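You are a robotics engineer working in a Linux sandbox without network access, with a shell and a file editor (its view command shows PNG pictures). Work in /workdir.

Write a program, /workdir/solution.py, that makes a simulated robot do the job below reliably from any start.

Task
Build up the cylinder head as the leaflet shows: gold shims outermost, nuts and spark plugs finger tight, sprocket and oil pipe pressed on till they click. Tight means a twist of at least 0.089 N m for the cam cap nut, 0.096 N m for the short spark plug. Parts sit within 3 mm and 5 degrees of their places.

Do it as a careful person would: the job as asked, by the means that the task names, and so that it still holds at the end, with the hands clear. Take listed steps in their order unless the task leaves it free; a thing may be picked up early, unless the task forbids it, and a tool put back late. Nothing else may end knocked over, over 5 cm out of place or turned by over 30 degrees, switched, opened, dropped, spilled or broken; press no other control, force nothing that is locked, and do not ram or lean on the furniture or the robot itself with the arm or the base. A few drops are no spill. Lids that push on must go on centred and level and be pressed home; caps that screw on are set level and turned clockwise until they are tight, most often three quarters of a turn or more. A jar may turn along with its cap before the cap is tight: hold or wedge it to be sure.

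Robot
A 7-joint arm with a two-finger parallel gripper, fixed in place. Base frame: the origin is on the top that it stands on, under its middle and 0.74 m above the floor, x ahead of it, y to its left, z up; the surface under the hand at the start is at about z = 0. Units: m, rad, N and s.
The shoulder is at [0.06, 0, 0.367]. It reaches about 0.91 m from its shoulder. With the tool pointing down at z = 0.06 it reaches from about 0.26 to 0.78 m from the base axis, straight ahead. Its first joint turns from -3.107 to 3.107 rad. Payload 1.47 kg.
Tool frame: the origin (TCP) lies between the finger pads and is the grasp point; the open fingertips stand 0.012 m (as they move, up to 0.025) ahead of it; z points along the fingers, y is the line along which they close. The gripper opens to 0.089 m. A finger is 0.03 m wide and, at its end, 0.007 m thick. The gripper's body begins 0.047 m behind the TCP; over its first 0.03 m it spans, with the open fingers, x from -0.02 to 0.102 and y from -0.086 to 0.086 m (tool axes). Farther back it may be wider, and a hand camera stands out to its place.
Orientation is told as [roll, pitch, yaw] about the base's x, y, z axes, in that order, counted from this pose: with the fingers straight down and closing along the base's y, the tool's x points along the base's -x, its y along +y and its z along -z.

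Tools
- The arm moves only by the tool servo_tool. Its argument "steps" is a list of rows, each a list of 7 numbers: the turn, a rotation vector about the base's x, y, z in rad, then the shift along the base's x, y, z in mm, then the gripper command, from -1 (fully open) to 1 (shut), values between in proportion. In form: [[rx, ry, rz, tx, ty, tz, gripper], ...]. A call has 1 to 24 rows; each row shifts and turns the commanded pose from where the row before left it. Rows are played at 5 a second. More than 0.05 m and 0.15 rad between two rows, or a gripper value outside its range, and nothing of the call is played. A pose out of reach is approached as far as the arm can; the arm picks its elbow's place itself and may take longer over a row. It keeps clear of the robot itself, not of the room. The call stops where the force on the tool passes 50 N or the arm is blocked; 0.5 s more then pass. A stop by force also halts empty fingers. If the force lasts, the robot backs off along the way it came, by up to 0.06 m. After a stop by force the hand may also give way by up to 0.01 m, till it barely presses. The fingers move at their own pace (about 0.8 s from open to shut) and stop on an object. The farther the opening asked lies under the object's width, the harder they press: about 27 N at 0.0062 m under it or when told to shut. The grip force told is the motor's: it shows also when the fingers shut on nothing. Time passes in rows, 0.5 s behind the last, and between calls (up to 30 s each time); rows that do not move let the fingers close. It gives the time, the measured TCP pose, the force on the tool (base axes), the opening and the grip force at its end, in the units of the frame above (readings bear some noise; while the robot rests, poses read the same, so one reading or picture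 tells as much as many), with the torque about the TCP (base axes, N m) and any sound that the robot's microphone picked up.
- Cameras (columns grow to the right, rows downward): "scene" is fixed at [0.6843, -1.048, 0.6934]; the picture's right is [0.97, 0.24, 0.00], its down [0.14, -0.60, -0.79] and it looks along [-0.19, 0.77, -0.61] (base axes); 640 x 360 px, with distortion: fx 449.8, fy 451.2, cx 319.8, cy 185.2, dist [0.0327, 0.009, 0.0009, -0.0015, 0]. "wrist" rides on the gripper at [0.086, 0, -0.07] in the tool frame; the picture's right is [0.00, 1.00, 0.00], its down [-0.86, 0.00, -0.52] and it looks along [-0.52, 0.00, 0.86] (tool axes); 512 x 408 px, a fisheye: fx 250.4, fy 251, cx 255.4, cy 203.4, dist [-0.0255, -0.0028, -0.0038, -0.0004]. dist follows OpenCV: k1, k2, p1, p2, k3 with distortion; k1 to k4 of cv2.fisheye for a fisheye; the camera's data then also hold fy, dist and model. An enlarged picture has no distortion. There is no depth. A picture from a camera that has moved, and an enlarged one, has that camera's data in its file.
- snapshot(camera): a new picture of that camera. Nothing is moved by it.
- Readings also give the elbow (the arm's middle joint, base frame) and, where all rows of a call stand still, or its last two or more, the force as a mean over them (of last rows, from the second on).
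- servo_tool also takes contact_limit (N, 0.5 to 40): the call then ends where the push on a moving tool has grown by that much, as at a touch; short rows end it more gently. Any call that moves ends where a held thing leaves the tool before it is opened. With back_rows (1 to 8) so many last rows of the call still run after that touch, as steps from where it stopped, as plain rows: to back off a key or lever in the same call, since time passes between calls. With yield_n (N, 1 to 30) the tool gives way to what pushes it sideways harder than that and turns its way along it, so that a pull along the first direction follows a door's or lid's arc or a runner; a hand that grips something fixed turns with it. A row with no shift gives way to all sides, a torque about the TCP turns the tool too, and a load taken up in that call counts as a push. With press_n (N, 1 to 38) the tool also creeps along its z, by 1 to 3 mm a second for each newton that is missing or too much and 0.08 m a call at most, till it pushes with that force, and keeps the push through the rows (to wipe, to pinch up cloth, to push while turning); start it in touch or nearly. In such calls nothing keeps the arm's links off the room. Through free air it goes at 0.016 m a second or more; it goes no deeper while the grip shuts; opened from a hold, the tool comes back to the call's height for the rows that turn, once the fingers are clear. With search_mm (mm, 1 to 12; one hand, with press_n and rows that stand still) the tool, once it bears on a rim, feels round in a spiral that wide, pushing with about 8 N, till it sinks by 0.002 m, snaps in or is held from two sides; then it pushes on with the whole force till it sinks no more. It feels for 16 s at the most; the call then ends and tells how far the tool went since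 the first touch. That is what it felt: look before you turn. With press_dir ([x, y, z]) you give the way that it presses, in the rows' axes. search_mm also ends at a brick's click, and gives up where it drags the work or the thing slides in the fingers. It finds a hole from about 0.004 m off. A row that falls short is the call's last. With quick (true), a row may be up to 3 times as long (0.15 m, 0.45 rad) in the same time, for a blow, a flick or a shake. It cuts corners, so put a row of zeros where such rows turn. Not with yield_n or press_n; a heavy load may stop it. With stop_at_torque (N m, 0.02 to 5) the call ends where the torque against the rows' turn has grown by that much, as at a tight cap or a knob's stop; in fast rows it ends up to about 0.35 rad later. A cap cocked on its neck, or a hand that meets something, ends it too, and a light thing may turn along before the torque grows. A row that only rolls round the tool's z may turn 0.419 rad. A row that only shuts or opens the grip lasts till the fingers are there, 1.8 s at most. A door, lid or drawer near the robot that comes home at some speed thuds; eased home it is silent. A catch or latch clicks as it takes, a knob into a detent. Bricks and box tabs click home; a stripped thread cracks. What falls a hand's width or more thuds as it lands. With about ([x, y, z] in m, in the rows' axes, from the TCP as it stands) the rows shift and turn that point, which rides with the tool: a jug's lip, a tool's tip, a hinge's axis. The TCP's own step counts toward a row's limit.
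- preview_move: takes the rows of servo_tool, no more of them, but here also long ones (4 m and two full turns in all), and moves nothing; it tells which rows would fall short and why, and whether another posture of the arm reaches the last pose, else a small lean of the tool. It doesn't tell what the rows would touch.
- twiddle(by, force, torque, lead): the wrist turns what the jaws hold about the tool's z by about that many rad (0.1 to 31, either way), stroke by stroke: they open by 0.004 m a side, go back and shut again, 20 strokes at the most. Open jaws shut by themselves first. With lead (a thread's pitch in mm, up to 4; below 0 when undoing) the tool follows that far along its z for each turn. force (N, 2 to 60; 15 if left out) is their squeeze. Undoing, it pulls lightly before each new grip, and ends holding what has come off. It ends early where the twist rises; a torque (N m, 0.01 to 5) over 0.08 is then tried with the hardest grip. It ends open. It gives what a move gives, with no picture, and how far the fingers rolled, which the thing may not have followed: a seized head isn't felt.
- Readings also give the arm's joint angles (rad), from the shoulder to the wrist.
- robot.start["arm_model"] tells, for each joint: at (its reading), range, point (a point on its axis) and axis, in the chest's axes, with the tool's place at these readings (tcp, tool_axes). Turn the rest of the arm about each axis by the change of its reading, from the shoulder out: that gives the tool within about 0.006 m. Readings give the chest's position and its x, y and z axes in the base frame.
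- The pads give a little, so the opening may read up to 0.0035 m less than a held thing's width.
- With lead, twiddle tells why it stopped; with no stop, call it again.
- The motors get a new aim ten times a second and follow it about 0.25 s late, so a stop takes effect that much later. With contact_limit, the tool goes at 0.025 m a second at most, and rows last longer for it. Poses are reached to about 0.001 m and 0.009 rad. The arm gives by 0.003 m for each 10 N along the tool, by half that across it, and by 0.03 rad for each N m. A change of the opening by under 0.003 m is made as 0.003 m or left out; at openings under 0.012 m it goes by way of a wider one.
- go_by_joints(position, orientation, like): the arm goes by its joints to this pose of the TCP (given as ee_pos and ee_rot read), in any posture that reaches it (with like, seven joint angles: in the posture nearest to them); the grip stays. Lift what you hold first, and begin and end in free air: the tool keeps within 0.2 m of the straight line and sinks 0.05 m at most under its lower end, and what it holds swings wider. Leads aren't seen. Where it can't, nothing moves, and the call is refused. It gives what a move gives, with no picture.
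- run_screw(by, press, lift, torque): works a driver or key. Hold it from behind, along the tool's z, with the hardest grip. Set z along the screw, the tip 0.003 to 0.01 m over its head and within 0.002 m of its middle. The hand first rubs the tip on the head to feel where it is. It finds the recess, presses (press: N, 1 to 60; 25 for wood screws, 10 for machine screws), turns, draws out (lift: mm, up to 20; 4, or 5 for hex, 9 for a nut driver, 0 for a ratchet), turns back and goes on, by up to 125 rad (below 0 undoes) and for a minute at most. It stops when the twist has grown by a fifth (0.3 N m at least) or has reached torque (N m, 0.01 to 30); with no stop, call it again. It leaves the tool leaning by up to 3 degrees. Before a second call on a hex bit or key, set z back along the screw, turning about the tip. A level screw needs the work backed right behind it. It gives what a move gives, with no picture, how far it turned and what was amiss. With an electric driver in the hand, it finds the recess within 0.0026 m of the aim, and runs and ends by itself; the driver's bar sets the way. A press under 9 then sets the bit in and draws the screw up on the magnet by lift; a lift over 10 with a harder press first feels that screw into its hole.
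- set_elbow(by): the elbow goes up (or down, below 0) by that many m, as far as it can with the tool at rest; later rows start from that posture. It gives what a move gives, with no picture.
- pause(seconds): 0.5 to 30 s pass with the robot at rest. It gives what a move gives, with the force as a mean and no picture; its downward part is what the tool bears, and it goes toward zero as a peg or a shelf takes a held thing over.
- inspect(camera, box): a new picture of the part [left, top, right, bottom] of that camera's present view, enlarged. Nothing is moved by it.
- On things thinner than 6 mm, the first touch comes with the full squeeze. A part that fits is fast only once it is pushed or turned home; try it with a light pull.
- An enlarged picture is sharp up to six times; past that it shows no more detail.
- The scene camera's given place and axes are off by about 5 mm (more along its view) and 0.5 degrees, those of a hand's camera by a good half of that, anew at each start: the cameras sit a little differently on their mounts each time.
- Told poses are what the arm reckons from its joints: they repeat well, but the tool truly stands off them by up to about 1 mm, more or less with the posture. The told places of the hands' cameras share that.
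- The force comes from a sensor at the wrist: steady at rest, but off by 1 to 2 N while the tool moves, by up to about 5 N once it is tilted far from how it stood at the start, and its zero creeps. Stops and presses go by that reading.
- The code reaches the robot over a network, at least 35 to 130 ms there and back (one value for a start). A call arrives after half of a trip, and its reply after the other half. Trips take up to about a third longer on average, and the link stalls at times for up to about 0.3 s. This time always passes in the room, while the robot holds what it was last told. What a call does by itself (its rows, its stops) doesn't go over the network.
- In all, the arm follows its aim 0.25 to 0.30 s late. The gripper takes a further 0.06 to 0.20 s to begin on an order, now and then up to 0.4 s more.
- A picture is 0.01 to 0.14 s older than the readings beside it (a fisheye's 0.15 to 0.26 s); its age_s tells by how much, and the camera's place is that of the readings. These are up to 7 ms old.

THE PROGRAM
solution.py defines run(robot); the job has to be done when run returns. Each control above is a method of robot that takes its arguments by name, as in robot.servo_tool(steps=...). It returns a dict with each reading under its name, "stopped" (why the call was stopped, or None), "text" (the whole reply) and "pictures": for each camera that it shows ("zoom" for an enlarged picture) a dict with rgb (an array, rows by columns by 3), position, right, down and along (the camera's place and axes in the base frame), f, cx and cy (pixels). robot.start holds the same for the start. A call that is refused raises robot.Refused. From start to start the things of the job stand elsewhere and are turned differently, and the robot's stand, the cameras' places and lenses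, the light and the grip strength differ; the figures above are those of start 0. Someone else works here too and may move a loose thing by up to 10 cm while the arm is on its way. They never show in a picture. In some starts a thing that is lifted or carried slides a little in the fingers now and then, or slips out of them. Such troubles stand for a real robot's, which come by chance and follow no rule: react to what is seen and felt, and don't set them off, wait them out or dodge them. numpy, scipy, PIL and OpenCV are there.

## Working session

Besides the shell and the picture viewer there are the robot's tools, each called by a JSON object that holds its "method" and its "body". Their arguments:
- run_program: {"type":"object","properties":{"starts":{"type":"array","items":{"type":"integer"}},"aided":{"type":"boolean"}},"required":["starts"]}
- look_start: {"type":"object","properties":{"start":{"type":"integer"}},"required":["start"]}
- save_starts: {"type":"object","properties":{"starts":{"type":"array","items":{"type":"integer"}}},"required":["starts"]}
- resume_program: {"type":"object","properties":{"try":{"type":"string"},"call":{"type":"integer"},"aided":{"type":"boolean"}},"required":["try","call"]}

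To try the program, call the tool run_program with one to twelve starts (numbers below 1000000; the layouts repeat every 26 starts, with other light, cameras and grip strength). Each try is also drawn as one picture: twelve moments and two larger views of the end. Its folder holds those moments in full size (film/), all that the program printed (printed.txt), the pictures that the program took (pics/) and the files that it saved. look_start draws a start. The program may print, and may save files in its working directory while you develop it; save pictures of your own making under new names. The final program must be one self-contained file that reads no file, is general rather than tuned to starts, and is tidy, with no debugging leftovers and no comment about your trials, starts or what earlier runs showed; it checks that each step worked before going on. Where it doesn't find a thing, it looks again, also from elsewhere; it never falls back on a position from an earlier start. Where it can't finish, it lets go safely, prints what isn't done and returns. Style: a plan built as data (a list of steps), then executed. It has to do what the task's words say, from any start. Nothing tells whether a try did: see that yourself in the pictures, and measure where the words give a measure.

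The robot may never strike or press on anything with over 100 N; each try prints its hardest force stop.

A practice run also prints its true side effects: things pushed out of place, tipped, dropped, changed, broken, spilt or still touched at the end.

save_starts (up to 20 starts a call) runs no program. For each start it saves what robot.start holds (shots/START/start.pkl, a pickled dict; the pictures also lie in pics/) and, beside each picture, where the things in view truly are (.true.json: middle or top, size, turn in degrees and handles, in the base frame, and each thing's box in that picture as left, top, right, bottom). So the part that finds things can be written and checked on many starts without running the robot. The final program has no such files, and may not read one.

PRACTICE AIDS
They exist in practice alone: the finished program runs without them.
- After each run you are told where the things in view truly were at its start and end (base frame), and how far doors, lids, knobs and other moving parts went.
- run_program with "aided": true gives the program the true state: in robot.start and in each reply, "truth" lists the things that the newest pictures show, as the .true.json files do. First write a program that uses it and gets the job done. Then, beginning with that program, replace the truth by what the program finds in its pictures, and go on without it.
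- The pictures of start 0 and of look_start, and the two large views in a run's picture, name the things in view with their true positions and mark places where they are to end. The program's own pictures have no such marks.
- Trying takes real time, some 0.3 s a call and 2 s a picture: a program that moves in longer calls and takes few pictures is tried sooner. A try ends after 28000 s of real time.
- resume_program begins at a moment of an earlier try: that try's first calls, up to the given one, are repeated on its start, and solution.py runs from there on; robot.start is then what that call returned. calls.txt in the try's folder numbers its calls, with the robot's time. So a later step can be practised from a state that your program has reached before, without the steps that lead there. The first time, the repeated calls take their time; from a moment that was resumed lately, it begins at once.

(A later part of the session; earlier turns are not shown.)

```bash
cd /workdir; cat src/30_vision.py src/40_hand.py
```

```text
# ---------------------------------------------------------------- pictures and fitting shapes to their edges

CHANCE = 0.4    # a match no better than this tells nothing


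class View:
    """One picture with its camera. A hand camera's known mounting error is taken out."""

    def __init__(self, picture, mounting=np.eye(4)):
        u, _, vt = np.linalg.svd(np.column_stack([picture[k] for k in ("right", "down", "along")]))
        self.told = pose(np.asarray(picture["position"]) * 1000, u @ vt)
        self.camera = self.told @ mounting
        self.fingers = []
        self.focal = np.array([picture["f"], picture.get("fy", picture["f"])])
        self.middle = np.array([picture["cx"], picture["cy"]])
        self.distortion = picture.get("dist")
        self.rgb = np.ascontiguousarray(picture["rgb"])
        self.size = np.array(self.rgb.shape[1::-1])
        tone = cv2.GaussianBlur(np.log(self.rgb.astype(np.float32) + 20), (0, 0), 0.8)
        self.slopes = [cv2.Sobel(tone, cv2.CV_32F, dx, 1 - dx, scale=1 / 8) for dx in (1, 0)]
        self.free = self.telling = np.ones(self.rgb.shape[:2], np.uint8)
        self.foreign = np.zeros(self.rgb.shape[:2], np.float32)
        self._maps = {}

    @property
    def eye(self):
        return self.camera[:3, 3]

    def project(self, points):
        local = (points - self.eye) @ self.camera[:3, :3]
        xy = local[..., :2] / np.maximum(local[..., 2:], 1.0)
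        if self.distortion is not None:
            r2 = (xy ** 2).sum(-1, keepdims=True).clip(0, 2)
            xy = xy * (1 + self.distortion[0] * r2 + self.distortion[1] * r2 ** 2)
        return xy * self.focal + self.middle

    def shows(self, pixels, border=2):
        return ((pixels >= border) & (pixels <= self.size - 1 - border)).all(-1)

    def scale_at(self, point):
        """Pixels per mm."""
        return self.focal[0] / max((point - self.eye) @ self.camera[:3, 2], 1.0)

    def ray(self, pixel):
        return self.camera[:3, :3] @ np.append((pixel - self.middle) / self.focal, 1)

    def sample(self, image, pixels):
        pixels = pixels.astype(np.float32)
        return cv2.remap(image, pixels[..., 0], pixels[..., 1], cv2.INTER_LINEAR)

    def contrast(self, pixels, normals):
        """The colour step across the given normals, less the step along them."""
        gx, gy = (self.sample(slope, pixels) for slope in self.slopes)
        nx, ny = normals[:, None, :1], normals[:, None, 1:]
        return np.linalg.norm(gx * nx + gy * ny, axis=-1) - 1.5 * np.linalg.norm(gx * ny - gy * nx, axis=-1)

    @cached_property
    def edges(self):
        """For each of 12 directions, how surely an edge runs through each pixel."""
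        gx, gy = self.slopes
        xx, xy, yy = ((a * b).sum(-1) for a, b in ((gx, gx), (gx, gy), (gy, gy)))
        maps = []
        for a in np.arange(12) * PI / 12:
            c, s = np.float32(np.cos(a)), np.float32(np.sin(a))
            across = np.sqrt(np.abs(c * c * xx + 2 * c * s * xy + s * s * yy))
            along = np.sqrt(np.abs(xx + yy - across ** 2))
            maps.append(edge_certainty(across - 1.5 * along - 0.5 * cv2.blur(across, (9, 9))))
        return (255 * np.array(maps)).astype(np.uint8)

    def mask(self, bodies, rim=0):
        """1 where the bodies show, and for `rim` pixels around them."""
        mask = np.zeros(self.rgb.shape[:2], np.uint8)
        for shape, T in bodies:
            for hull in shape.hulls:
                points = apply(T, hull.points)
                ahead = (points - self.eye) @ self.camera[:3, 2] - 20
                if ahead.min() < 0 < ahead.max():
                    i, j = np.nonzero(np.outer(ahead > 0, ahead < 0))
                    points = np.vstack([points[ahead > 0], points[i] + (points[j] - points[i]) * (ahead[i] / (ahead[i] - ahead[j]))[:, None]])
                if ahead.max() > 0:
                    cv2.fillConvexPoly(mask, cv2.convexHull(self.project(points).astype(np.int32)), 1)
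        return widened(mask, rim)

    def explain(self, bodies, head):
        """Sets the known bodies aside, and marks what has not the colour of the board or the mat (above 0)."""
        self._maps = {}
        scale = self.focal[0] / np.linalg.norm(self.eye * EZ / self.camera[2, 2])
        self.free = 1 - self.mask([*bodies, *self.fingers], round(1.5 * scale))
        rgb = cv2.GaussianBlur(self.rgb, (0, 0), max(1.0, 0.4 * scale)).astype(np.float32)
        tone = np.log(rgb + 8)
        hue, readable = tone[..., ::2] - tone[..., 1:2], (self.free > 0) & (rgb.max(-1) < 245)
        plate, board, table = (self.mask([(shape, head)]) for shape in (NAME_PLATE, BOARD, MAT))
        away, seam = np.full(board.shape, np.inf, np.float32), plate.copy()
        for area in (plate, board & (1 - plate), table & (1 - board)):
            seam |= widened(area, round(2 * scale)) & widened(1 - area, round(3 * scale))
            if (readable & (area > 0)).sum() > 200 * scale ** 2:
                distance = np.linalg.norm(hue - np.median(hue[readable & (area > 0)], axis=0), axis=-1)
                away = np.where(widened(area, round(2 * scale)), np.minimum(away, distance), away)
        self.foreign = np.clip((away - 0.11) / 0.1, np.float32(0.5) * widened(plate, round(2 * scale)) - 0.5, 0.5) * (readable & np.isfinite(away))
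        near_thing = widened(cv2.blur(self.foreign, (5, 5)), round(2 * scale)) > 0.2
        self.telling = self.free * ((widened(table, round(2 * scale)) > seam) | near_thing)

    def evidence_maps(self, step, border):
        """Evidence for (above 0) and against an edge of each direction, and a thing: shrunk by `step`, with a border."""
        if (step, border) not in self._maps:
            maps = [(widened(sure * self.telling, (step + 1) // 2) / np.float32(255) - CHANCE) * self.telling for sure in self.edges]
            maps = [cv2.GaussianBlur(np.float32(m[::step, ::step]), (3, 3), 0.6) for m in [*maps, self.foreign]]
            self._maps[step, border] = np.pad(maps, ((0, 0), (border, border + 1), (border, border + 1)))
        return self._maps[step, border]


def widened(image, pixels):
    return cv2.dilate(image, np.ones((2 * pixels + 1,) * 2))


def edge_certainty(contrast):
    return np.clip((contrast - 0.006) / 0.03, 0, 1)


def outline(shape, T, view, screens=()):
    """The shape's edge points that the view shows: their indices, pixels and normals in the picture."""
    index = shape.edges_seen_from(apply(inv(T), view.eye))
    points = apply(T, shape.points[index])
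    pixels = view.project(points)
    keep = view.shows(pixels)
    for screen, S in [*screens, *view.fingers]:
        keep[keep] = ~screen.hides(apply(inv(S), points[keep]), apply(inv(S), view.eye))
    index, points, pixels = index[keep], points[keep], pixels[keep]
    along = unit(view.project(points + 0.1 * shape.tangents[index] @ T[:3, :3].T) - pixels)
    return index, pixels, along[:, ::-1] * (1, -1)


def edge_profiles(view, pixels, normals, reach):
    offsets = np.arange(-int(2 * reach) - 6, int(2 * reach) + 7) / 2
    contrast = view.contrast(pixels[:, None] + offsets[None, :, None] * normals[:, None], normals)
    crisp = contrast[:, 6:-6] - 0.5 * np.minimum(contrast[:, :-12], contrast[:, 12:]).clip(0)
    return offsets[6:-6], contrast[:, 5:-5], crisp


def nearest_edges(view, pixels, normals, reach):
    """For each point, how far along its normal the likeliest edge lies, and how sure that edge is."""
    offsets, contrast, crisp = edge_profiles(view, pixels, normals, reach)
    before, here, after = contrast[:, :-2], contrast[:, 1:-1], contrast[:, 2:]
    sure = edge_certainty(crisp) * ((here >= before) & (here > after))
    liking = sure * np.abs(here) ** 0.3 * np.exp(-(offsets / reach) ** 2)
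    at = np.arange(len(pixels)), liking.argmax(1)
    bend = np.minimum(before[at] - 2 * here[at] + after[at], -1e-6)
    return offsets[at[1]] + 0.25 * np.clip((before[at] - after[at]) / bend, -1, 1), sure[at]


@dataclass
class Fit:
    pose: np.ndarray
    match: float = 0.0      # the share of the expected edges that are there
    evidence: float = 0.0   # from edges and colour, in mm of edge
    length: float = 0.0     # of the edges that should show, mm


def judge(shape, T, views, screens=(), tolerance=0.45):
    found = length = evidence = 0.0
    for view in views:
        index, pixels, normals = outline(shape, T, view, screens)
        if len(index):
            scale = view.scale_at(apply(T, shape.centre))
            slack = max(1.2, tolerance * scale)
            offset, sure = nearest_edges(view, pixels, normals, 1.5 * slack)
            sure = sure * np.exp(-(offset / slack) ** 4)
            found += sure @ shape.lengths[index]
            length += shape.lengths[index].sum()
            evidence += (sure - CHANCE) * view.sample(view.telling, pixels[None])[0] @ shape.lengths[index]
            if view.foreign.any():
                around = view.mask([(shape, T)], round(4 * scale)) > view.mask([(shape, T)], round(2 * scale))
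                spill = view.foreign[around].clip(0).sum() / (around.sum() + 1)
                evidence += (view.sample(view.foreign, view.project(apply(T, shape.core))[None]).mean() - 4 * spill) * shape.girth
    return Fit(T, found / max(length, 1e-6), evidence / (len(views) + 0.5), length)


def refine(shape, T, views, reaches=(3, 2, 1.2, 0.8), slack=(9, 9, 9, 0.3, 0.3, 0.3), axes=np.eye(3),
           screens=(), prior=None):
    """Pulls pose T onto the pictures' edges. `reaches` are the search widths in mm, round by round;
    `slack` is how far the pose may be off `prior` along and about `axes`."""
    prior = T if prior is None else prior
    stiffness = np.kron(np.eye(2), axes.T) / np.array(slack)[:, None]
    for reach in reaches:
        pairs = []
        for view in views:
            index, pixels, normals = outline(shape, T, view, screens)
            if len(index) > 5:
                scale = view.scale_at(apply(T, shape.centre))
                width = max(2.0, reach * scale)
                offset, sure = nearest_edges(view, pixels, normals, width)
                pairs.append((view, shape.points[index], pixels + offset[:, None] * normals, normals, sure, width))
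        for _ in range(4):
            centre = apply(T, shape.centre)
            rows, errors = [stiffness], [stiffness @ np.r_[apply(prior, shape.centre) - centre, rotvec_between(T, prior)]]
            for view, local, target, normals, sure, width in pairs:
                points = apply(T, local)
                pixels = view.project(points)
                error = ((target - pixels) * normals).sum(1)
                slope = np.column_stack([((view.project(points + e) - pixels) * normals).sum(1) for e in 0.01 * np.eye(3)]) * 100
                weight = np.sqrt(sure / (1 + (3 * error / width) ** 2)) / width
                rows.append(np.column_stack([slope, np.cross(points - centre, slope)]) * weight[:, None])
                errors.append(error * weight)
            step = np.linalg.lstsq(np.vstack(rows), np.concatenate(errors), rcond=None)[0]
            T = pose(step[:3]) @ turned_about(T, centre, step[3:])
    return judge(shape, T, views, screens, min(0.45, 0.6 * reaches[-1]))


def match_map(shape, T, views, moves, grain):
    """For each of the moves, the evidence (mm of edge) that the shape lies there."""
    centre = apply(T, shape.centre)
    score, seen = np.zeros(moves.shape[:2]), 0.5
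    for view in views:
        index = shape.edges_seen_from(apply(inv(T), view.eye))
        length, index = shape.lengths[index].sum(), index[::1 + len(index) // (20 + 2 * int(shape.radius))]
        points, step = apply(T, shape.points[index]), max(1, round(grain * view.scale_at(centre)))
        pixels, offsets = view.project(points), (view.project(centre + moves) - view.project(centre)) / step
        along = view.project(points + 0.1 * shape.tangents[index] @ T[:3, :3].T) - pixels
        bins = np.round(np.arctan2(along[:, 1], along[:, 0]) / PI * 12 + 6).astype(int) % 12
        n = 8 * int(np.abs(offsets).max() / 8 + 1)
        maps = view.evidence_maps(step, 2 * n)
        for pixels, layers, weight in ((pixels, bins, length), (view.project(apply(T, shape.core)), -1, shape.girth)):
            rows = np.column_stack([np.round(pixels / step) + n, np.zeros(len(pixels)) + layers]).astype(int)
            total = np.zeros((2 * n + 1, 2 * n + 1), np.float32)
            for x, y, k in rows[((rows[:, :2] >= 0) & (rows[:, :2] < np.array(maps.shape[:0:-1]) - 2 * n)).all(1)].tolist():
                total += maps[k, y:y + 2 * n + 1, x:x + 2 * n + 1]
            score += view.sample(total, offsets + n) * weight / len(rows)
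        seen += view.shows(view.project(centre + moves))
    return score / seen


def slide(shape, T, views, reach, grain=1.0):
    """The best place for the shape when it slides level by up to `reach` mm: its evidence and the pose."""
    moves = grid((-reach, reach + 0.1), (-reach, reach + 0.1), 0, grain)
    score = match_map(shape, T, views, moves, grain)
    return score.max(), pose(moves.reshape(-1, 3)[score.argmax()]) @ T

# ---------------------------------------------------------------- the arm and its hand

FULL_OPENING = 88.8
TOOL_AT_ZERO = pose(rotation=np.diag([-1.0, 1, -1]))
CAMERA = pose((86.3, 0, -69.4), np.column_stack([(0, 1, 0), (-0.8553, 0, -0.5182), (-0.5182, 0, 0.8553)]))
BEST_SIGHT = 0.25      # the angle to the tool's z at which the camera's view is freest of the fingers
NEAREST_WRIST = 205.0  # to the first joint's axis
FULL_STRETCH = 0.995


class Setback(Exception):
    """A try did not work, and another may."""


def downward(heading, tilt=0.0):
    """Fingers down, the camera's side toward `heading` and lifted by `tilt`."""
    return rot_z(heading) @ rot_y(-tilt) @ rot_x(PI)


def finger_reach(opening):
    return float(np.interp(opening, (35, 50, 70, FULL_OPENING), (25, 23.2, 19, 12.6)))


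def hand_boxes(narrow, wide):
    """Boxes (low corner, high corner) around the hand while its opening lies between the two."""
    tip, back, a, b = finger_reach(narrow), finger_reach(wide) - 43, narrow / 2, wide / 2
    fingers = [((-15, a, back), (15, b + 7, tip)), ((-11, a, back), (11, b + 12.5, tip - 6)),
               ((-14, a, -50), (14, b + 22, tip - 41)), ((-14, a, -90), (14, min(b + 45, 78), tip - 50))]
    mirrored = [((lo[0], -hi[1], lo[2]), (hi[0], -lo[1], hi[2])) for lo, hi in fingers]
    body = [((-22, -54, -62), (22, 54, -47)), ((-30, -54, -85), (30, 54, -60)), ((-38, -54, -150), (38, 54, -80)),
            ((66, -22, -108), (106, 22, -52)), ((30, -10, -125), (80, 10, -78)), ((-62, -25, -125), (-30, 25, -70)),
            ((-45, -45, -295), (45, 45, -150))]
    return np.array(fingers + mirrored + body, float)


@lru_cache
def fingers_shape(opening):
    boxes = hand_boxes(opening, opening)[[0, 1, 2, 4, 5, 6]] + [[-0.7], [0.7]]
    return Shape([box(*b.T) for b in boxes], spacing=50)


class Kinematics:
    def __init__(self, start):
        model = start["arm_model"]
        chest = pose(np.array(start["chest position"]) * 1000, np.array(start["chest axes"]).T)
        self.zero, self.limits = np.array(model["at"]), np.array(model["range"])
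        self.points = apply(chest, np.array(model["point"]) * 1000)
        self.axes = unit(np.array(model["axis"]) @ chest[:3, :3].T)
        self.tool = chest @ pose(np.array(model["tcp"]) * 1000, np.array(model["tool_axes"]).T)
        self.shoulder = self.points[1]
        upper, fore = np.linalg.norm(self.points[[3, 4]] - self.points[[1, 3]], axis=1)
        self.span = upper + fore

    def forward(self, joints):
        T, points, axes = np.eye(4), [], []
        for point, axis, angle in zip(self.points, self.axes, joints - self.zero):
            points.append(apply(T, point))
            axes.append(T[:3, :3] @ axis)
            step = turn(axis * angle)
            step[:3, 3] = point - step[:3, :3] @ point
            T = T @ step
        return T @ self.tool, np.array(points), np.array(axes)

    def outward(self, point):
        return heading_of(point - self.shoulder)

    def wrist_offset(self, T):
        return (apply(T, (0, 0, -200)) - self.shoulder)[:2]

    def kept_out(self, T, nearest):
        offset = self.wrist_offset(T)
        return shift(*(unit(offset) * max(0, nearest - np.linalg.norm(offset)))) @ T

    def roll_between(self, A, B, last_joint):
        """The turn about the tool's z from A to B, the way round that the last joint, at its present angle, allows."""
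        roll = shortest_roll(A, B)
        a, b = (self.nearest_joints(T)[0] for T in (A, B))
        wanted = b[6] - last_joint - wrap(a[6] - last_joint) - wrap(b[0] - a[0])
        return wanted + wrap(roll - wanted)

    def stretch(self, T):
        """Roughly how far the wrist is from the shoulder, as a share of the arm's length."""
        z = T[..., :3, 2]
        flange = T[..., :3, 3] - 247 * z - self.shoulder
        across = flange - (flange * z).sum(-1, keepdims=True) * z
        return np.linalg.norm(flange - 76 * unit(across), axis=-1) / self.span

    def nearest_joints(self, T):
        """Joint angles with the elbow up, and by how much they miss the pose."""
        q = np.array([heading_of(self.wrist_offset(T)), 0.3, 0, 1.7, 0, 1.0, 0])
        q[6] = shortest_roll(self.forward(q)[0], T)
        for _ in range(40):
            tool, points, axes = self.forward(q)
            error = np.r_[T[:3, 3] - tool[:3, 3], 300 * rotvec_between(tool, T), -10 * q[2], -3 * q[4]]
            J = np.vstack([np.cross(axes, tool[:3, 3] - points).T, 300 * axes.T, 10 * np.eye(7)[2], 3 * np.eye(7)[4]])
            step = np.linalg.solve(J.T @ J + 60 * np.eye(7), J.T @ error)
            q += step * min(1, 0.5 / max(np.abs(step).max(), 1e-9))
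            if np.abs(step).max() < 3e-3:
                break
        q[6] = wrap(q[6])
        return q, np.linalg.norm(error[:6])

    def solve(self, T):
        """Joint angles with room to spare in every joint, or None."""
        if self.stretch(T) > FULL_STRETCH or np.linalg.norm(self.wrist_offset(T)) < NEAREST_WRIST:
            return None
        q, miss = self.nearest_joints(T)
        room = np.minimum(q - self.limits[:, 0], self.limits[:, 1] - q)
        return q if miss < 2 and (room > (0.1, 0.1, 0.1, 0.06, 0.1, 0.1, 0.06)).all() else None


class Hand:
    """Moves the tool and keeps the newest readings. `aim` is the pose last commanded."""

    def __init__(self, robot):
        self.robot = robot
        self.arm = Kinematics(robot.start)
        self.lens = robot.start["pictures"]["wrist"]
        self.mounting = np.eye(4)
        self.command = -1.0
        self.read(robot.start)
        self.aim = self.tool

    def read(self, reply):
        self.tool = pose(np.array(reply["ee_pos"]) * 1000, Rotation.from_euler("xyz", reply["ee_rot"]).as_matrix()) @ TOOL_AT_ZERO
        self.joints = np.array(reply["joint angles"])
        self.opening = reply["opening"] * 1000
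        self.force, self.torque = np.array(reply["contact_force"]), np.array(reply["ft_torque"])
        self.text = reply["text"]
        self.stopped = bool(reply["stopped"]) or "out of reach" in self.text

    def follow(self, path, rests=0, **options):
        """Plays one row for each pose. Tells whether the last one was reached without a stop."""
        path = [T for A, B in zip([self.aim] + path, path) for T in between(A, B, 49.5, stride=0.149)]
        path += (path[-1:] or [self.aim]) * rests
        for start in range(0, len(path), 24):
            rows = []
            for T in path[start:start + 24]:
                rows.append([*map(float, rotvec_between(self.aim, T)), *map(float, T[:3, 3] - self.aim[:3, 3]), self.command])
                self.aim = T
            self.read(self.robot.servo_tool(steps=rows, **options))
            if self.stopped:
                self.aim = self.tool
                return False
        return True

    def line(self, goal, pace=45.0, rests=0, **options):
        return self.follow(between(self.aim, goal, pace), rests, **options)

    def settle(self, goal):
        """In free air: makes up for what the commanded pose has drifted from the measured one."""
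        if np.linalg.norm(self.tool[:3, 3] - self.aim[:3, 3]) > 1.5 or np.linalg.norm(rotvec_between(self.tool, self.aim)) > 0.012:
            self.aim = self.tool
            self.line(goal, rests=1)

    def by_joints(self, goal, joints):
        angles = Rotation.from_matrix((goal @ inv(TOOL_AT_ZERO))[:3, :3]).as_euler("xyz")
        self.read(self.robot.go_by_joints(position=(goal[:3, 3] / 1000).tolist(), orientation=angles.tolist(), like=joints.tolist()))
        self.aim = self.tool

    def set_opening(self, opening):
        self.command = float(np.clip(1 - 2 * opening / FULL_OPENING, -1, 1))
        self.follow([], rests=1)
        return self.opening

    def picture(self, point, radius):
        """An enlarged picture of the ball of that radius around the point."""
        local = apply(inv(self.tool @ CAMERA @ self.mounting), point)
        angle = np.arctan2(np.linalg.norm(local[:2]), local[2])
        bent = angle * (1 + sum(k * angle ** (2 * i + 2) for i, k in enumerate(self.lens["dist"])))
        middle = unit(local[:2]) * bent * self.lens["f"] + (self.lens["cx"], self.lens["cy"])
        half = max(36.0, self.lens["f"] * np.arctan(radius / np.linalg.norm(local)))
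        size = np.array(self.lens["rgb"].shape[1::-1])
        middle = np.clip(middle, 20, size - 20)
        corners = np.clip([middle - half, middle + half], 0, size).round().ravel()
        reply = self.robot.inspect(camera="wrist", box=[int(c) for c in corners])
        view = View(reply["pictures"]["zoom"], self.mounting)
        view.tool = view.told @ inv(CAMERA)
        view.fingers = [(fingers_shape(round(self.opening)), view.tool)]
        return view


def shortest_roll(A, B):
    swung = turn(align(A[:3, 2], B[:3, 2])) @ A
    return heading_of(swung[:3, :3].T @ B[:3, 0])


def between(A, B, pace=45.0, roll=None, parts=1, stride=0.14):
    """Poses from A to B, `parts` to a row: the tool's z swings straight over while the tool rolls about it."""
    swing, way = align(A[:3, 2], B[:3, 2]), B[:3, 3] - A[:3, 3]
    roll = shortest_roll(A, B) if roll is None else roll
    n = parts * (int(max(np.linalg.norm(way) / pace, np.hypot(roll, np.linalg.norm(swing)) / stride)) + 1)
    return [pose(A[:3, 3] + way * s, (turn(swing * s) @ A @ rot_z(roll * s))[:3, :3]) for s in np.arange(1, n + 1) / n]
```

```bash
cd /workdir; cat src/45_find.py src/47_parts.py src/50_bench.py src/55_scout.py
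```

```text
# ---------------------------------------------------------------- finding things

def top_view(view, points):
    pixels = view.project(points)
    return view.sample(view.rgb, pixels), view.shows(pixels)


def mat_green(view):
    """By how much the mat's green exceeds its red, in this camera's colours."""
    return np.percentile(np.diff(np.log(cv2.blur(view.rgb, (5, 5))[..., :2] + 6.0)), 92)


def board_guesses(view):
    """Likely head frames, the best first: the board has green mat along all four sides and blue shims at one end."""
    cell = 6.0
    area = grid((-1250, 1250), (-1250, 1250), BOARD_TOP, cell)
    rgb, seen = top_view(view, area)
    r, g, b = np.moveaxis(np.log(rgb.astype(np.float32) + 6), -1, 0)
    greenest = mat_green(view)
    mat = seen * np.clip((g - r - greenest + 0.12) / 0.08, 0, 1).astype(np.float32)
    wood = seen * np.clip((r - g + greenest - 0.14) / 0.08, 0, 1).astype(np.float32)
    blue = seen * np.clip((b - r - 0.3) / 0.3, 0, 1).astype(np.float32)
    middle = (np.array(mat.shape) - 1) / 2
    (x0, x1), (y0, y1) = BOARD_X, BOARD_Y
    sides = [((x, x + 330), (y + s * 8, y + s * 36), (x, x + 330), (y - s * 8, y - s * 36)) for x in (x0, 10) for y, s in ((y0, -1), (y1, 1))]
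    sides += [((x + s * 8, x + s * 36), BOARD_Y, (x - s * 8, x - s * 36), BOARD_Y) for x, s in ((x0, -1), (x1, 1))]
    guesses = []
    for degrees in range(0, 360, 2):
        warp = cv2.getRotationMatrix2D(tuple(middle), degrees, 1)
        mats, woods, blues = (cv2.warpAffine(layer, warp, layer.shape) for layer in (mat, wood, blue))

        def mean(layer, x, y):
            size = tuple(max(1, round(abs(span[1] - span[0]) / cell)) for span in (x, y))
            return np.roll(cv2.blur(layer, size), (-round(np.mean(y) / cell), -round(np.mean(x) / cell)), (0, 1))

        score = sum(mean(mats, xo, yo) * (mean(woods, xi, yi) - mean(mats, xi, yi)) for xo, yo, xi, yi in sides)
        score += np.minimum(12 * mean(blues, (POSTS[1] - 20, POSTS[3] + 20), (-46, -6)), 1) - mean(woods, (-90, 90), (-75, 35))
        row, column = np.unravel_index(score.argmax(), score.shape)
        place = area[0, 0, :2] + cell * np.array([column, row])
        guesses.append((score.max(), rot_z(np.radians(degrees)) @ shift(*place)))
    scores = np.array([score for score, _ in guesses])
    peaks = [k for k in np.argsort(-scores) if scores[k] >= np.roll(scores, 8 - k)[:17].max()]
    return [guesses[k][1] for k in peaks[:3]]


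def find_head(view, guess):
    """The head frame near the guess, from one picture."""
    fits = [slide(HEAD, guess @ rot_z(a), [view], 45, grain=1.5) for a in np.radians(np.arange(-6, 6.1, 1.5))]
    return refine(HEAD, max(fits, key=lambda fit: fit[0])[1], [view], (4, 3, 2, 1.2), slack=(9, 9, 2, 0.005, 0.005, 0.1))


def calibrate(views, head):
    """The camera's mounting error and the head frame that together fit all the views best."""
    def poses(x):
        return pose(x[:3]) @ turn(x[3:6]), head @ pose(x[6:9]) @ rot_z(x[9])

    def errors(x):
        mounting, T = poses(x)
        found = [x / (2.5, 2.5, 2.5, 0.006, 0.006, 0.006, 20, 20, 0.5, 0.1)]
        for view, points, target, normals, weight in pairs:
            view.camera = view.told @ mounting
            found.append(((view.project(apply(T, points)) - target) * normals).sum(1) * weight)
        return np.concatenate(found)

    head = shift(*head[:2, 3]) @ rot_z(heading_of(head[:, 0]))
    pairs = []
    for view in views:
        fit = find_head(view, head) if view.shows(view.project(apply(head, HEAD.centre)), 60) else Fit(head)
        if fit.match > 0.5:
            index, pixels, normals = outline(HEAD, fit.pose, view)
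            offset, sure = nearest_edges(view, pixels, normals, 2.5)
            weight = np.sqrt(sure / sure.sum()) * 10 / view.scale_at(head[:3, 3])
            pairs.append((view, HEAD.points[index], pixels + offset[:, None] * normals, normals, weight))
    mounting, head = poses(least_squares(errors, np.zeros(10), x_scale=[1] * 3 + [0.01] * 3 + [1] * 3 + [0.01]).x)
    for view in views:
        view.camera = view.told @ mounting
    return mounting, shift(z=-head[2, 3]) @ head


def find_leaflet(views, head):
    """The leaflet's pose: behind the board, pale on the inside of its outline and with green mat on the outside."""
    along, up = np.linspace(-200, 200, 21), np.linspace(10, 200, 11)
    rim = [np.vstack([np.column_stack([along, 0 * along + d, 0 * along])] + [np.column_stack([0 * up + s * (210 - d), up, 0 * up]) for s in (-1, 1)])
           for d in (4, 12, 30, -5, -12)]
    rim, inside = apply(LEAFLET_LEAN, np.array(rim)), np.array([1, 1, 1, -1.5, -1.5])[:, None]
    layers = []
    for view in views:
        r, g, b = np.moveaxis(np.log(view.rgb.astype(np.float32) + 6), -1, 0)
        mat = np.clip((g - r - mat_green(view) + 0.11) / 0.06, 0, 1)
        pale = np.clip((b - np.median(b[mat > 0.9]) - 0.2) / 0.2, 0, 1) * (r - b < np.median((r - b)[mat > 0.9]) + 0.4)
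        layers.append((view, (pale * (1 - mat) - mat).astype(np.float32)))

    def best_of(us, vs, headings):
        best = (-np.inf, None)
        places = box(us, vs, (0, BOARD_TOP))
        for heading in headings:
            points = apply(head, places[:, None, None] + apply(rot_z(heading), rim))
            total = 0
            for view, layer in layers:
                pixels = view.project(points).reshape(len(places), -1, 2)
                value = (view.sample(layer, pixels) * view.shows(pixels)).reshape(points.shape[:3]) * inside
                total = total + np.minimum(value[:, :3].sum(1), value[:, 3:].sum(1)).clip(-1).sum(1)
            if total.max() > best[0]:
                best = total.max(), (*places[total.argmax()], heading)
        return best[1]

    u, v, z, heading = best_of(np.arange(-400, 400, 12), np.arange(150, 400, 8), np.radians(np.arange(-30, 31, 3)))
    u, v, z, heading = best_of(u + np.arange(-15, 16, 3), v + np.arange(-10, 11, 2), heading + np.radians(np.arange(-3, 3.1, 0.5)))
    return refine(LEAFLET, head @ shift(u, v, z) @ rot_z(heading), views, (25, 16, 10, 6), (20, 20, 9, 0.03, 0.03, 0.05)).pose

def ground(points):
    """The height of the table or the board under points of the head frame."""
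    return BOARD_TOP * ((np.abs(points[..., 0]) < BOARD_X[1]) & (points[..., 1] > BOARD_Y[0]) & (points[..., 1] < BOARD_Y[1]))


def resting(shape, attitude):
    """The pose in that attitude with the weight over the origin and the lowest point on z = 0."""
    return shift(*-apply(attitude, shape.balance)[:2], -apply(attitude, shape.corners)[:, 2].min()) @ attitude


def showing(views, point, border=0):
    return [view for view in views if view.shows(view.project(point), border)]


def tinted(kind, views, points):
    """How much of the kind's colour shows around the points, from 0 to 1, in the view that shows most."""
    shares = [np.zeros(points.shape[:2])]
    for view in views if kind.tint else ():
        colour = np.clip((np.log(view.rgb + np.float32(12)) @ np.float32(kind.tint) - 0.85) / 0.3, 0, 1)
        blur = 4 * view.scale_at(points.mean((0, 1)))
        shares.append(view.sample(cv2.GaussianBlur(colour * view.free, (0, 0), blur), view.project(points)))
    return np.max(shares, axis=0)


def sweep(kind, views, head, x, y):
    """Places in the ranges (head frame) where a part of that kind may lie, the likeliest first."""
    grain, tile, found = 2.0, 100, []
    poses = [resting(kind.shape, rot_z(a) @ attitude) for attitude, angles in kind.rests for a in angles]
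    for u, v in itertools.product(np.arange(*x, tile), np.arange(*y, tile)):
        places = grid((u - 4, u + tile + 4), (v - 4, v + tile + 4), 0, grain)
        places[..., 2] = ground(places)
        middle = np.array([u + tile / 2, v + tile / 2, 8])
        near = showing(views, apply(head, middle), -60)
        moves = (places - middle) @ head[:3, :3].T
        score = np.max([match_map(kind.shape, head @ pose(middle) @ T, near, moves, grain) for T in poses], axis=0)
        score += 100 * tinted(kind, near, apply(head, places + (0, 0, 6)))
        peaks = (score >= cv2.dilate(score, np.ones((9, 9)))) & (score > 15)
        found += zip(score[peaks], apply(head, places[peaks]))
    places = np.array([place for _, place in sorted(found, key=lambda f: -f[0])])
    return [p for k, p in enumerate(places) if (np.linalg.norm(places[:k, :2] - p[:2], axis=1) > 0.5 * kind.shape.radius + 4).all()]


def identify(kind, place, views, head, screens, reach=8):
    """How a part of that kind lies near the place."""
    shape, local = kind.shape, apply(inv(head), place)
    views = showing(views, place, -10)
    guesses = []
    for height in np.unique(ground(local + box((-1, 1), (-1, 1), (0,)) * shape.radius)):
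        for (attitude, angles), slope in itertools.product(kind.rests, (0, *kind.props)):
            poses = [shift(*place[:2], height) @ resting(shape, rot_z(a) @ rot_y(slope) @ attitude) for a in angles]
            guesses.append((*max((slide(shape, T, views, reach, 1.5) for T in poses), key=lambda g: g[0]), slope))
    guesses.sort(key=lambda g: -g[0] * (0.9 if g[2] else 1))
    fits = []
    for _, T, slope in guesses[:4]:
        fit = refine(shape, T, views, slack=(9, 9, 3, 0.1, 0.1, 0.3) if slope else (9, 9, 0.15, 0.003, 0.003, 0.3), screens=screens)
        fit.match -= 0.03 * bool(slope)
        fits.append(fit)
    return max(fits, key=lambda fit: fit.evidence)


def overlap(shape, T, bodies):
    """The share of the shape that lies inside the bodies."""
    points = apply(T, shape.core)
    return np.any([other.distance(apply(inv(S), points)) < 0 for other, S in bodies], axis=0).mean()


def find_parts(wanted, views, head, bodies, x, y):
    """Looks for so many parts of each kind in the ranges (head frame) and gives those that show plainly: (kind, fit)."""
    for view in views:
        view.explain(bodies, head)
    fits = [(kind, identify(kind, place, views, head, bodies))
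            for kind, count in wanted.items() for place in sweep(kind, views, head, x, y)[:count + 4]]
    found = []
    for kind, fit in sorted(fits, key=lambda f: -f[1].evidence / np.sqrt(f[0].shape.girth)):
        others = bodies + [(BOARD, head)] + [(k.shape, f.pose) for k, f in found]
        missing = wanted[kind] > sum(k is kind for k, _ in found)
        if DEBUG: print('   ',kind.name,round(fit.evidence),apply(inv(head),apply(fit.pose,kind.shape.centre)).round(),fit.pose[2,:3].round(1),round(overlap(kind.shape, fit.pose, others),2))
        if missing and fit.evidence > 0.06 * kind.shape.girth and overlap(kind.shape, fit.pose, others) < 0.25:
            found.append((kind, fit))
    return found
DEBUG=0


# ---------------------------------------------------------------- the bench: what stands where, and free ways

HAND_MARGINS = np.array([0, 0.3, 1, 2] * 2 + [2, 2, 2, 4, 2, 4, 6])
UNIT_CUBE = box((0, 1), (0, 1), (0, 1)) > 0
ARM_BASE = Shape([rod(100, 330, 68, 12) + (60, 0, 0), box((-140, 142), (-135, 220), (0, 102))], spacing=10)


@dataclass(eq=False)
class Part:
    kind: Kind
    pose: np.ndarray
    fitted: bool = False    # on the head
    examined: bool = False  # seen from near since it came to lie there
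    failures: int = 0

    @property
    def centre(self):
        return apply(self.pose, self.kind.shape.centre)


def corners_of(boxes):
    return np.where(UNIT_CUBE, boxes[:, 1:], boxes[:, :1]).reshape(-1, 3)


def touches(boxes, points, margins):
    points = points[(np.abs(points - (boxes.max((0, 1)) + boxes.min((0, 1))) / 2) < np.ptp(boxes, axis=(0, 1)) / 2 + 20).all(1)]
    x, y, z = points.T.copy()
    for (lo, hi), m in zip(boxes, margins):
        if ((z < hi[2] + m) & (z > lo[2] - m) & (x < hi[0] + m) & (x > lo[0] - m) & (y < hi[1] + m) & (y > lo[1] - m)).any():
            return True
    return False


class Bench:
    """The kit as last seen, and the hand's ways through it."""

    def __init__(self, hand):
        self.hand, self.arm = hand, hand.arm
        self.head = np.eye(4)
        self.leaflet = None
        self.parts = []
        self.held, self.in_hand = None, None

    def move_head(self, head):
        for part in self.parts:
            if part.fitted:
                part.pose = head @ inv(self.head) @ part.pose
        self.head = head

    def bodies(self, without=()):
        found = [(HEAD, self.head), (FIXTURES, self.head), (ARM_BASE, np.eye(4))] + [(LEAFLET, self.leaflet)] * (self.leaflet is not None)
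        return found + [(part.kind.shape, part.pose) for part in self.parts if part is not self.held and part not in without]

    def obstacles(self, without=()):
        return np.vstack([apply(T, shape.skin) for shape, T in self.bodies(without) + [(PEGS, self.head)]]
                         + [apply(self.head, BOARD.points[BOARD.points[:, 2] > 14])])

    def height_over_ground(self, points):
        return np.minimum(BOARD.distance(apply(inv(self.head), points)), points[:, 2])

    def is_clear(self, tool, boxes, cloud, margin, headroom):
        """Whether the boxes that ride on the tool keep a margin from the cloud, and headroom over board and table."""
        margins = np.append(HAND_MARGINS, 0)[:len(boxes)]
        if (self.height_over_ground(apply(tool, corners_of(boxes))) < np.repeat(margins + headroom, 8).clip(0)).any():
            return False
        return not touches(boxes, apply(inv(tool), cloud), (margins + margin).clip(0))

    def posture(self, tool, cloud):
        """Joint angles for the pose with the forearm and wrist clear of the room, or None."""
        joints = self.arm.solve(tool)
        if joints is not None:
            points = self.arm.forward(joints)[1]
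            links = np.vstack([np.linspace(points[3], points[4], 5)[2:], points[6]])
            high = cloud[(cloud[:, 2] > links[:, 2].min() - 70) & (np.hypot(cloud[:, 0] - 60, cloud[:, 1]) > 80)]
            if links[:, 2].min() > 80 and (np.linalg.norm(high[:, None] - links, axis=-1) > 70).all():
                return joints
        return None

    def hand_volume(self):
        boxes = hand_boxes(self.hand.opening, self.hand.opening)
        if self.held:
            corners = apply(self.in_hand, self.held.kind.shape.corners)
            boxes = np.vstack([boxes, [(corners.min(0), corners.max(0))]])
        return boxes

    def way(self, goal):
        """Up, across as low as is safe, and down to the goal: a pose for each row."""
        start, cloud, boxes = self.hand.aim, self.obstacles(), self.hand_volume()
        roll = self.arm.roll_between(start, goal, self.hand.joints[6])
        nearest = min(NEAREST_WRIST, *(np.linalg.norm(self.arm.wrist_offset(T)) for T in (start, goal)))
        for floor in np.arange(min(start[2, 3], goal[2, 3]), 450, 20):
            up, over = (shift(z=max(0, floor - T[2, 3])) @ T for T in (start, goal))
            across = [self.arm.kept_out(T, nearest) for T in between(up, over, 45, roll, parts=2)]
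            if all(self.is_clear(T, boxes, cloud, 8, 34) for T in [up] + across[::-1]):
                rise = between(start, up) + [up] if floor > start[2, 3] else []
                return rise + across[1::2] + ([over] + between(over, goal) if floor > goal[2, 3] else [])
        raise Setback("no free way")

    def travel(self, goal):
        if not self.hand.follow(self.way(goal), rests=1):
            raise Setback("stopped on the way")
        self.hand.settle(goal)

    def viewpoint(self, point, distance, side=0.0, slant=0.0):
        """A tool pose whose camera sees the point. `side` turns the camera's side away from outward,
        `slant` turns its sight from straight down toward that side; both give way where the arm needs it."""
        cloud, boxes = self.obstacles(), self.hand_volume()
        choices = itertools.product((0, 0.5, -0.5, 1, -1), (0, 0.3, -0.3, 0.6, -0.6), (1, 1.3))
        for turned, leant, farther in sorted(choices, key=lambda c: abs(c[0]) + 1.2 * abs(c[1]) + 2 * c[2]):
            T = downward(self.arm.outward(point) + side + turned, BEST_SIGHT + slant + leant)
            T = pose(point - apply(T @ pose(CAMERA[:3, 3]) @ rot_y(-BEST_SIGHT), (0, 0, distance * farther))) @ T
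            if self.is_clear(T, boxes, cloud, 25, 40) and self.posture(T, cloud) is not None:
                return T
        raise Setback("no place to look from")

    def look(self, point, radius, distance, side=0.0, slant=0.0):
        self.travel(self.viewpoint(point, distance, side, slant))
        return self.hand.picture(point, radius)

# ---------------------------------------------------------------- looking around

SEARCH_AREA = (-400, 400), (TABLE_EDGE + 2, 230)
STATIONS = [(0, -90), (160, -90), (320, -90), (320, 135), (160, 135), (0, 135), (-160, 135), (-320, 135), (-320, -90), (-160, -90)]


class Scout:
    """Finds the kit and keeps the bench's picture of it up to date."""

    def __init__(self, bench):
        self.bench, self.hand = bench, bench.hand

    def find_head(self):
        bench, hand = self.bench, self.hand
        hand.line(shift(z=max(0, 345 - hand.aim[2, 3])) @ hand.aim)
        for bench.head in board_guesses(View(hand.robot.start["pictures"]["scene"])):
            middle = apply(bench.head, (0, -20, DECK))
            above = bench.viewpoint(middle, 400)
            hand.by_joints(above, hand.arm.solve(above))
            views = [hand.picture(middle, 160)]
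            fit = find_head(views[0], bench.head)
            if fit.match > 0.55:
                bench.head = shift(*fit.pose[:2, 3]) @ rot_z(heading_of(fit.pose[:, 0]))
                views += [bench.look(apply(bench.head, (0, -20, DECK)), 125, 240, *way) for way in ((1.7, -0.3), (-1.7, 0.1))]
                hand.mounting, bench.head = calibrate(views, bench.head)
                return
        raise Setback("the cylinder head was not found")

    def survey(self, side=0.0):
        bench, views, wide = self.bench, [], []
        for u, v in STATIONS:
            views.append(bench.look(apply(bench.head, (u, v, BOARD_TOP)), 165, 355, side))
            if bench.leaflet is None and v > 0 and abs(u) < 200:
                wide.append(self.hand.picture(apply(bench.head, (u, 270, BOARD_TOP)), 260))
        if wide:
            bench.leaflet = find_leaflet(wide, bench.head)
            bench.parts = [Part(KINDS[name], bench.head @ T) for name, T in HOMES]
        self.take_stock(views, *SEARCH_AREA)

    def take_stock(self, views, x, y):
        bench = self.bench
        wanted = {kind: kind.count - sum(part.kind is kind for part in bench.parts) for kind in KINDS.values() if kind.rests}
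        for kind, fit in find_parts({kind: n for kind, n in wanted.items() if n}, views, bench.head, bench.bodies(), x, y):
            bench.parts.append(Part(kind, fit.pose))
```

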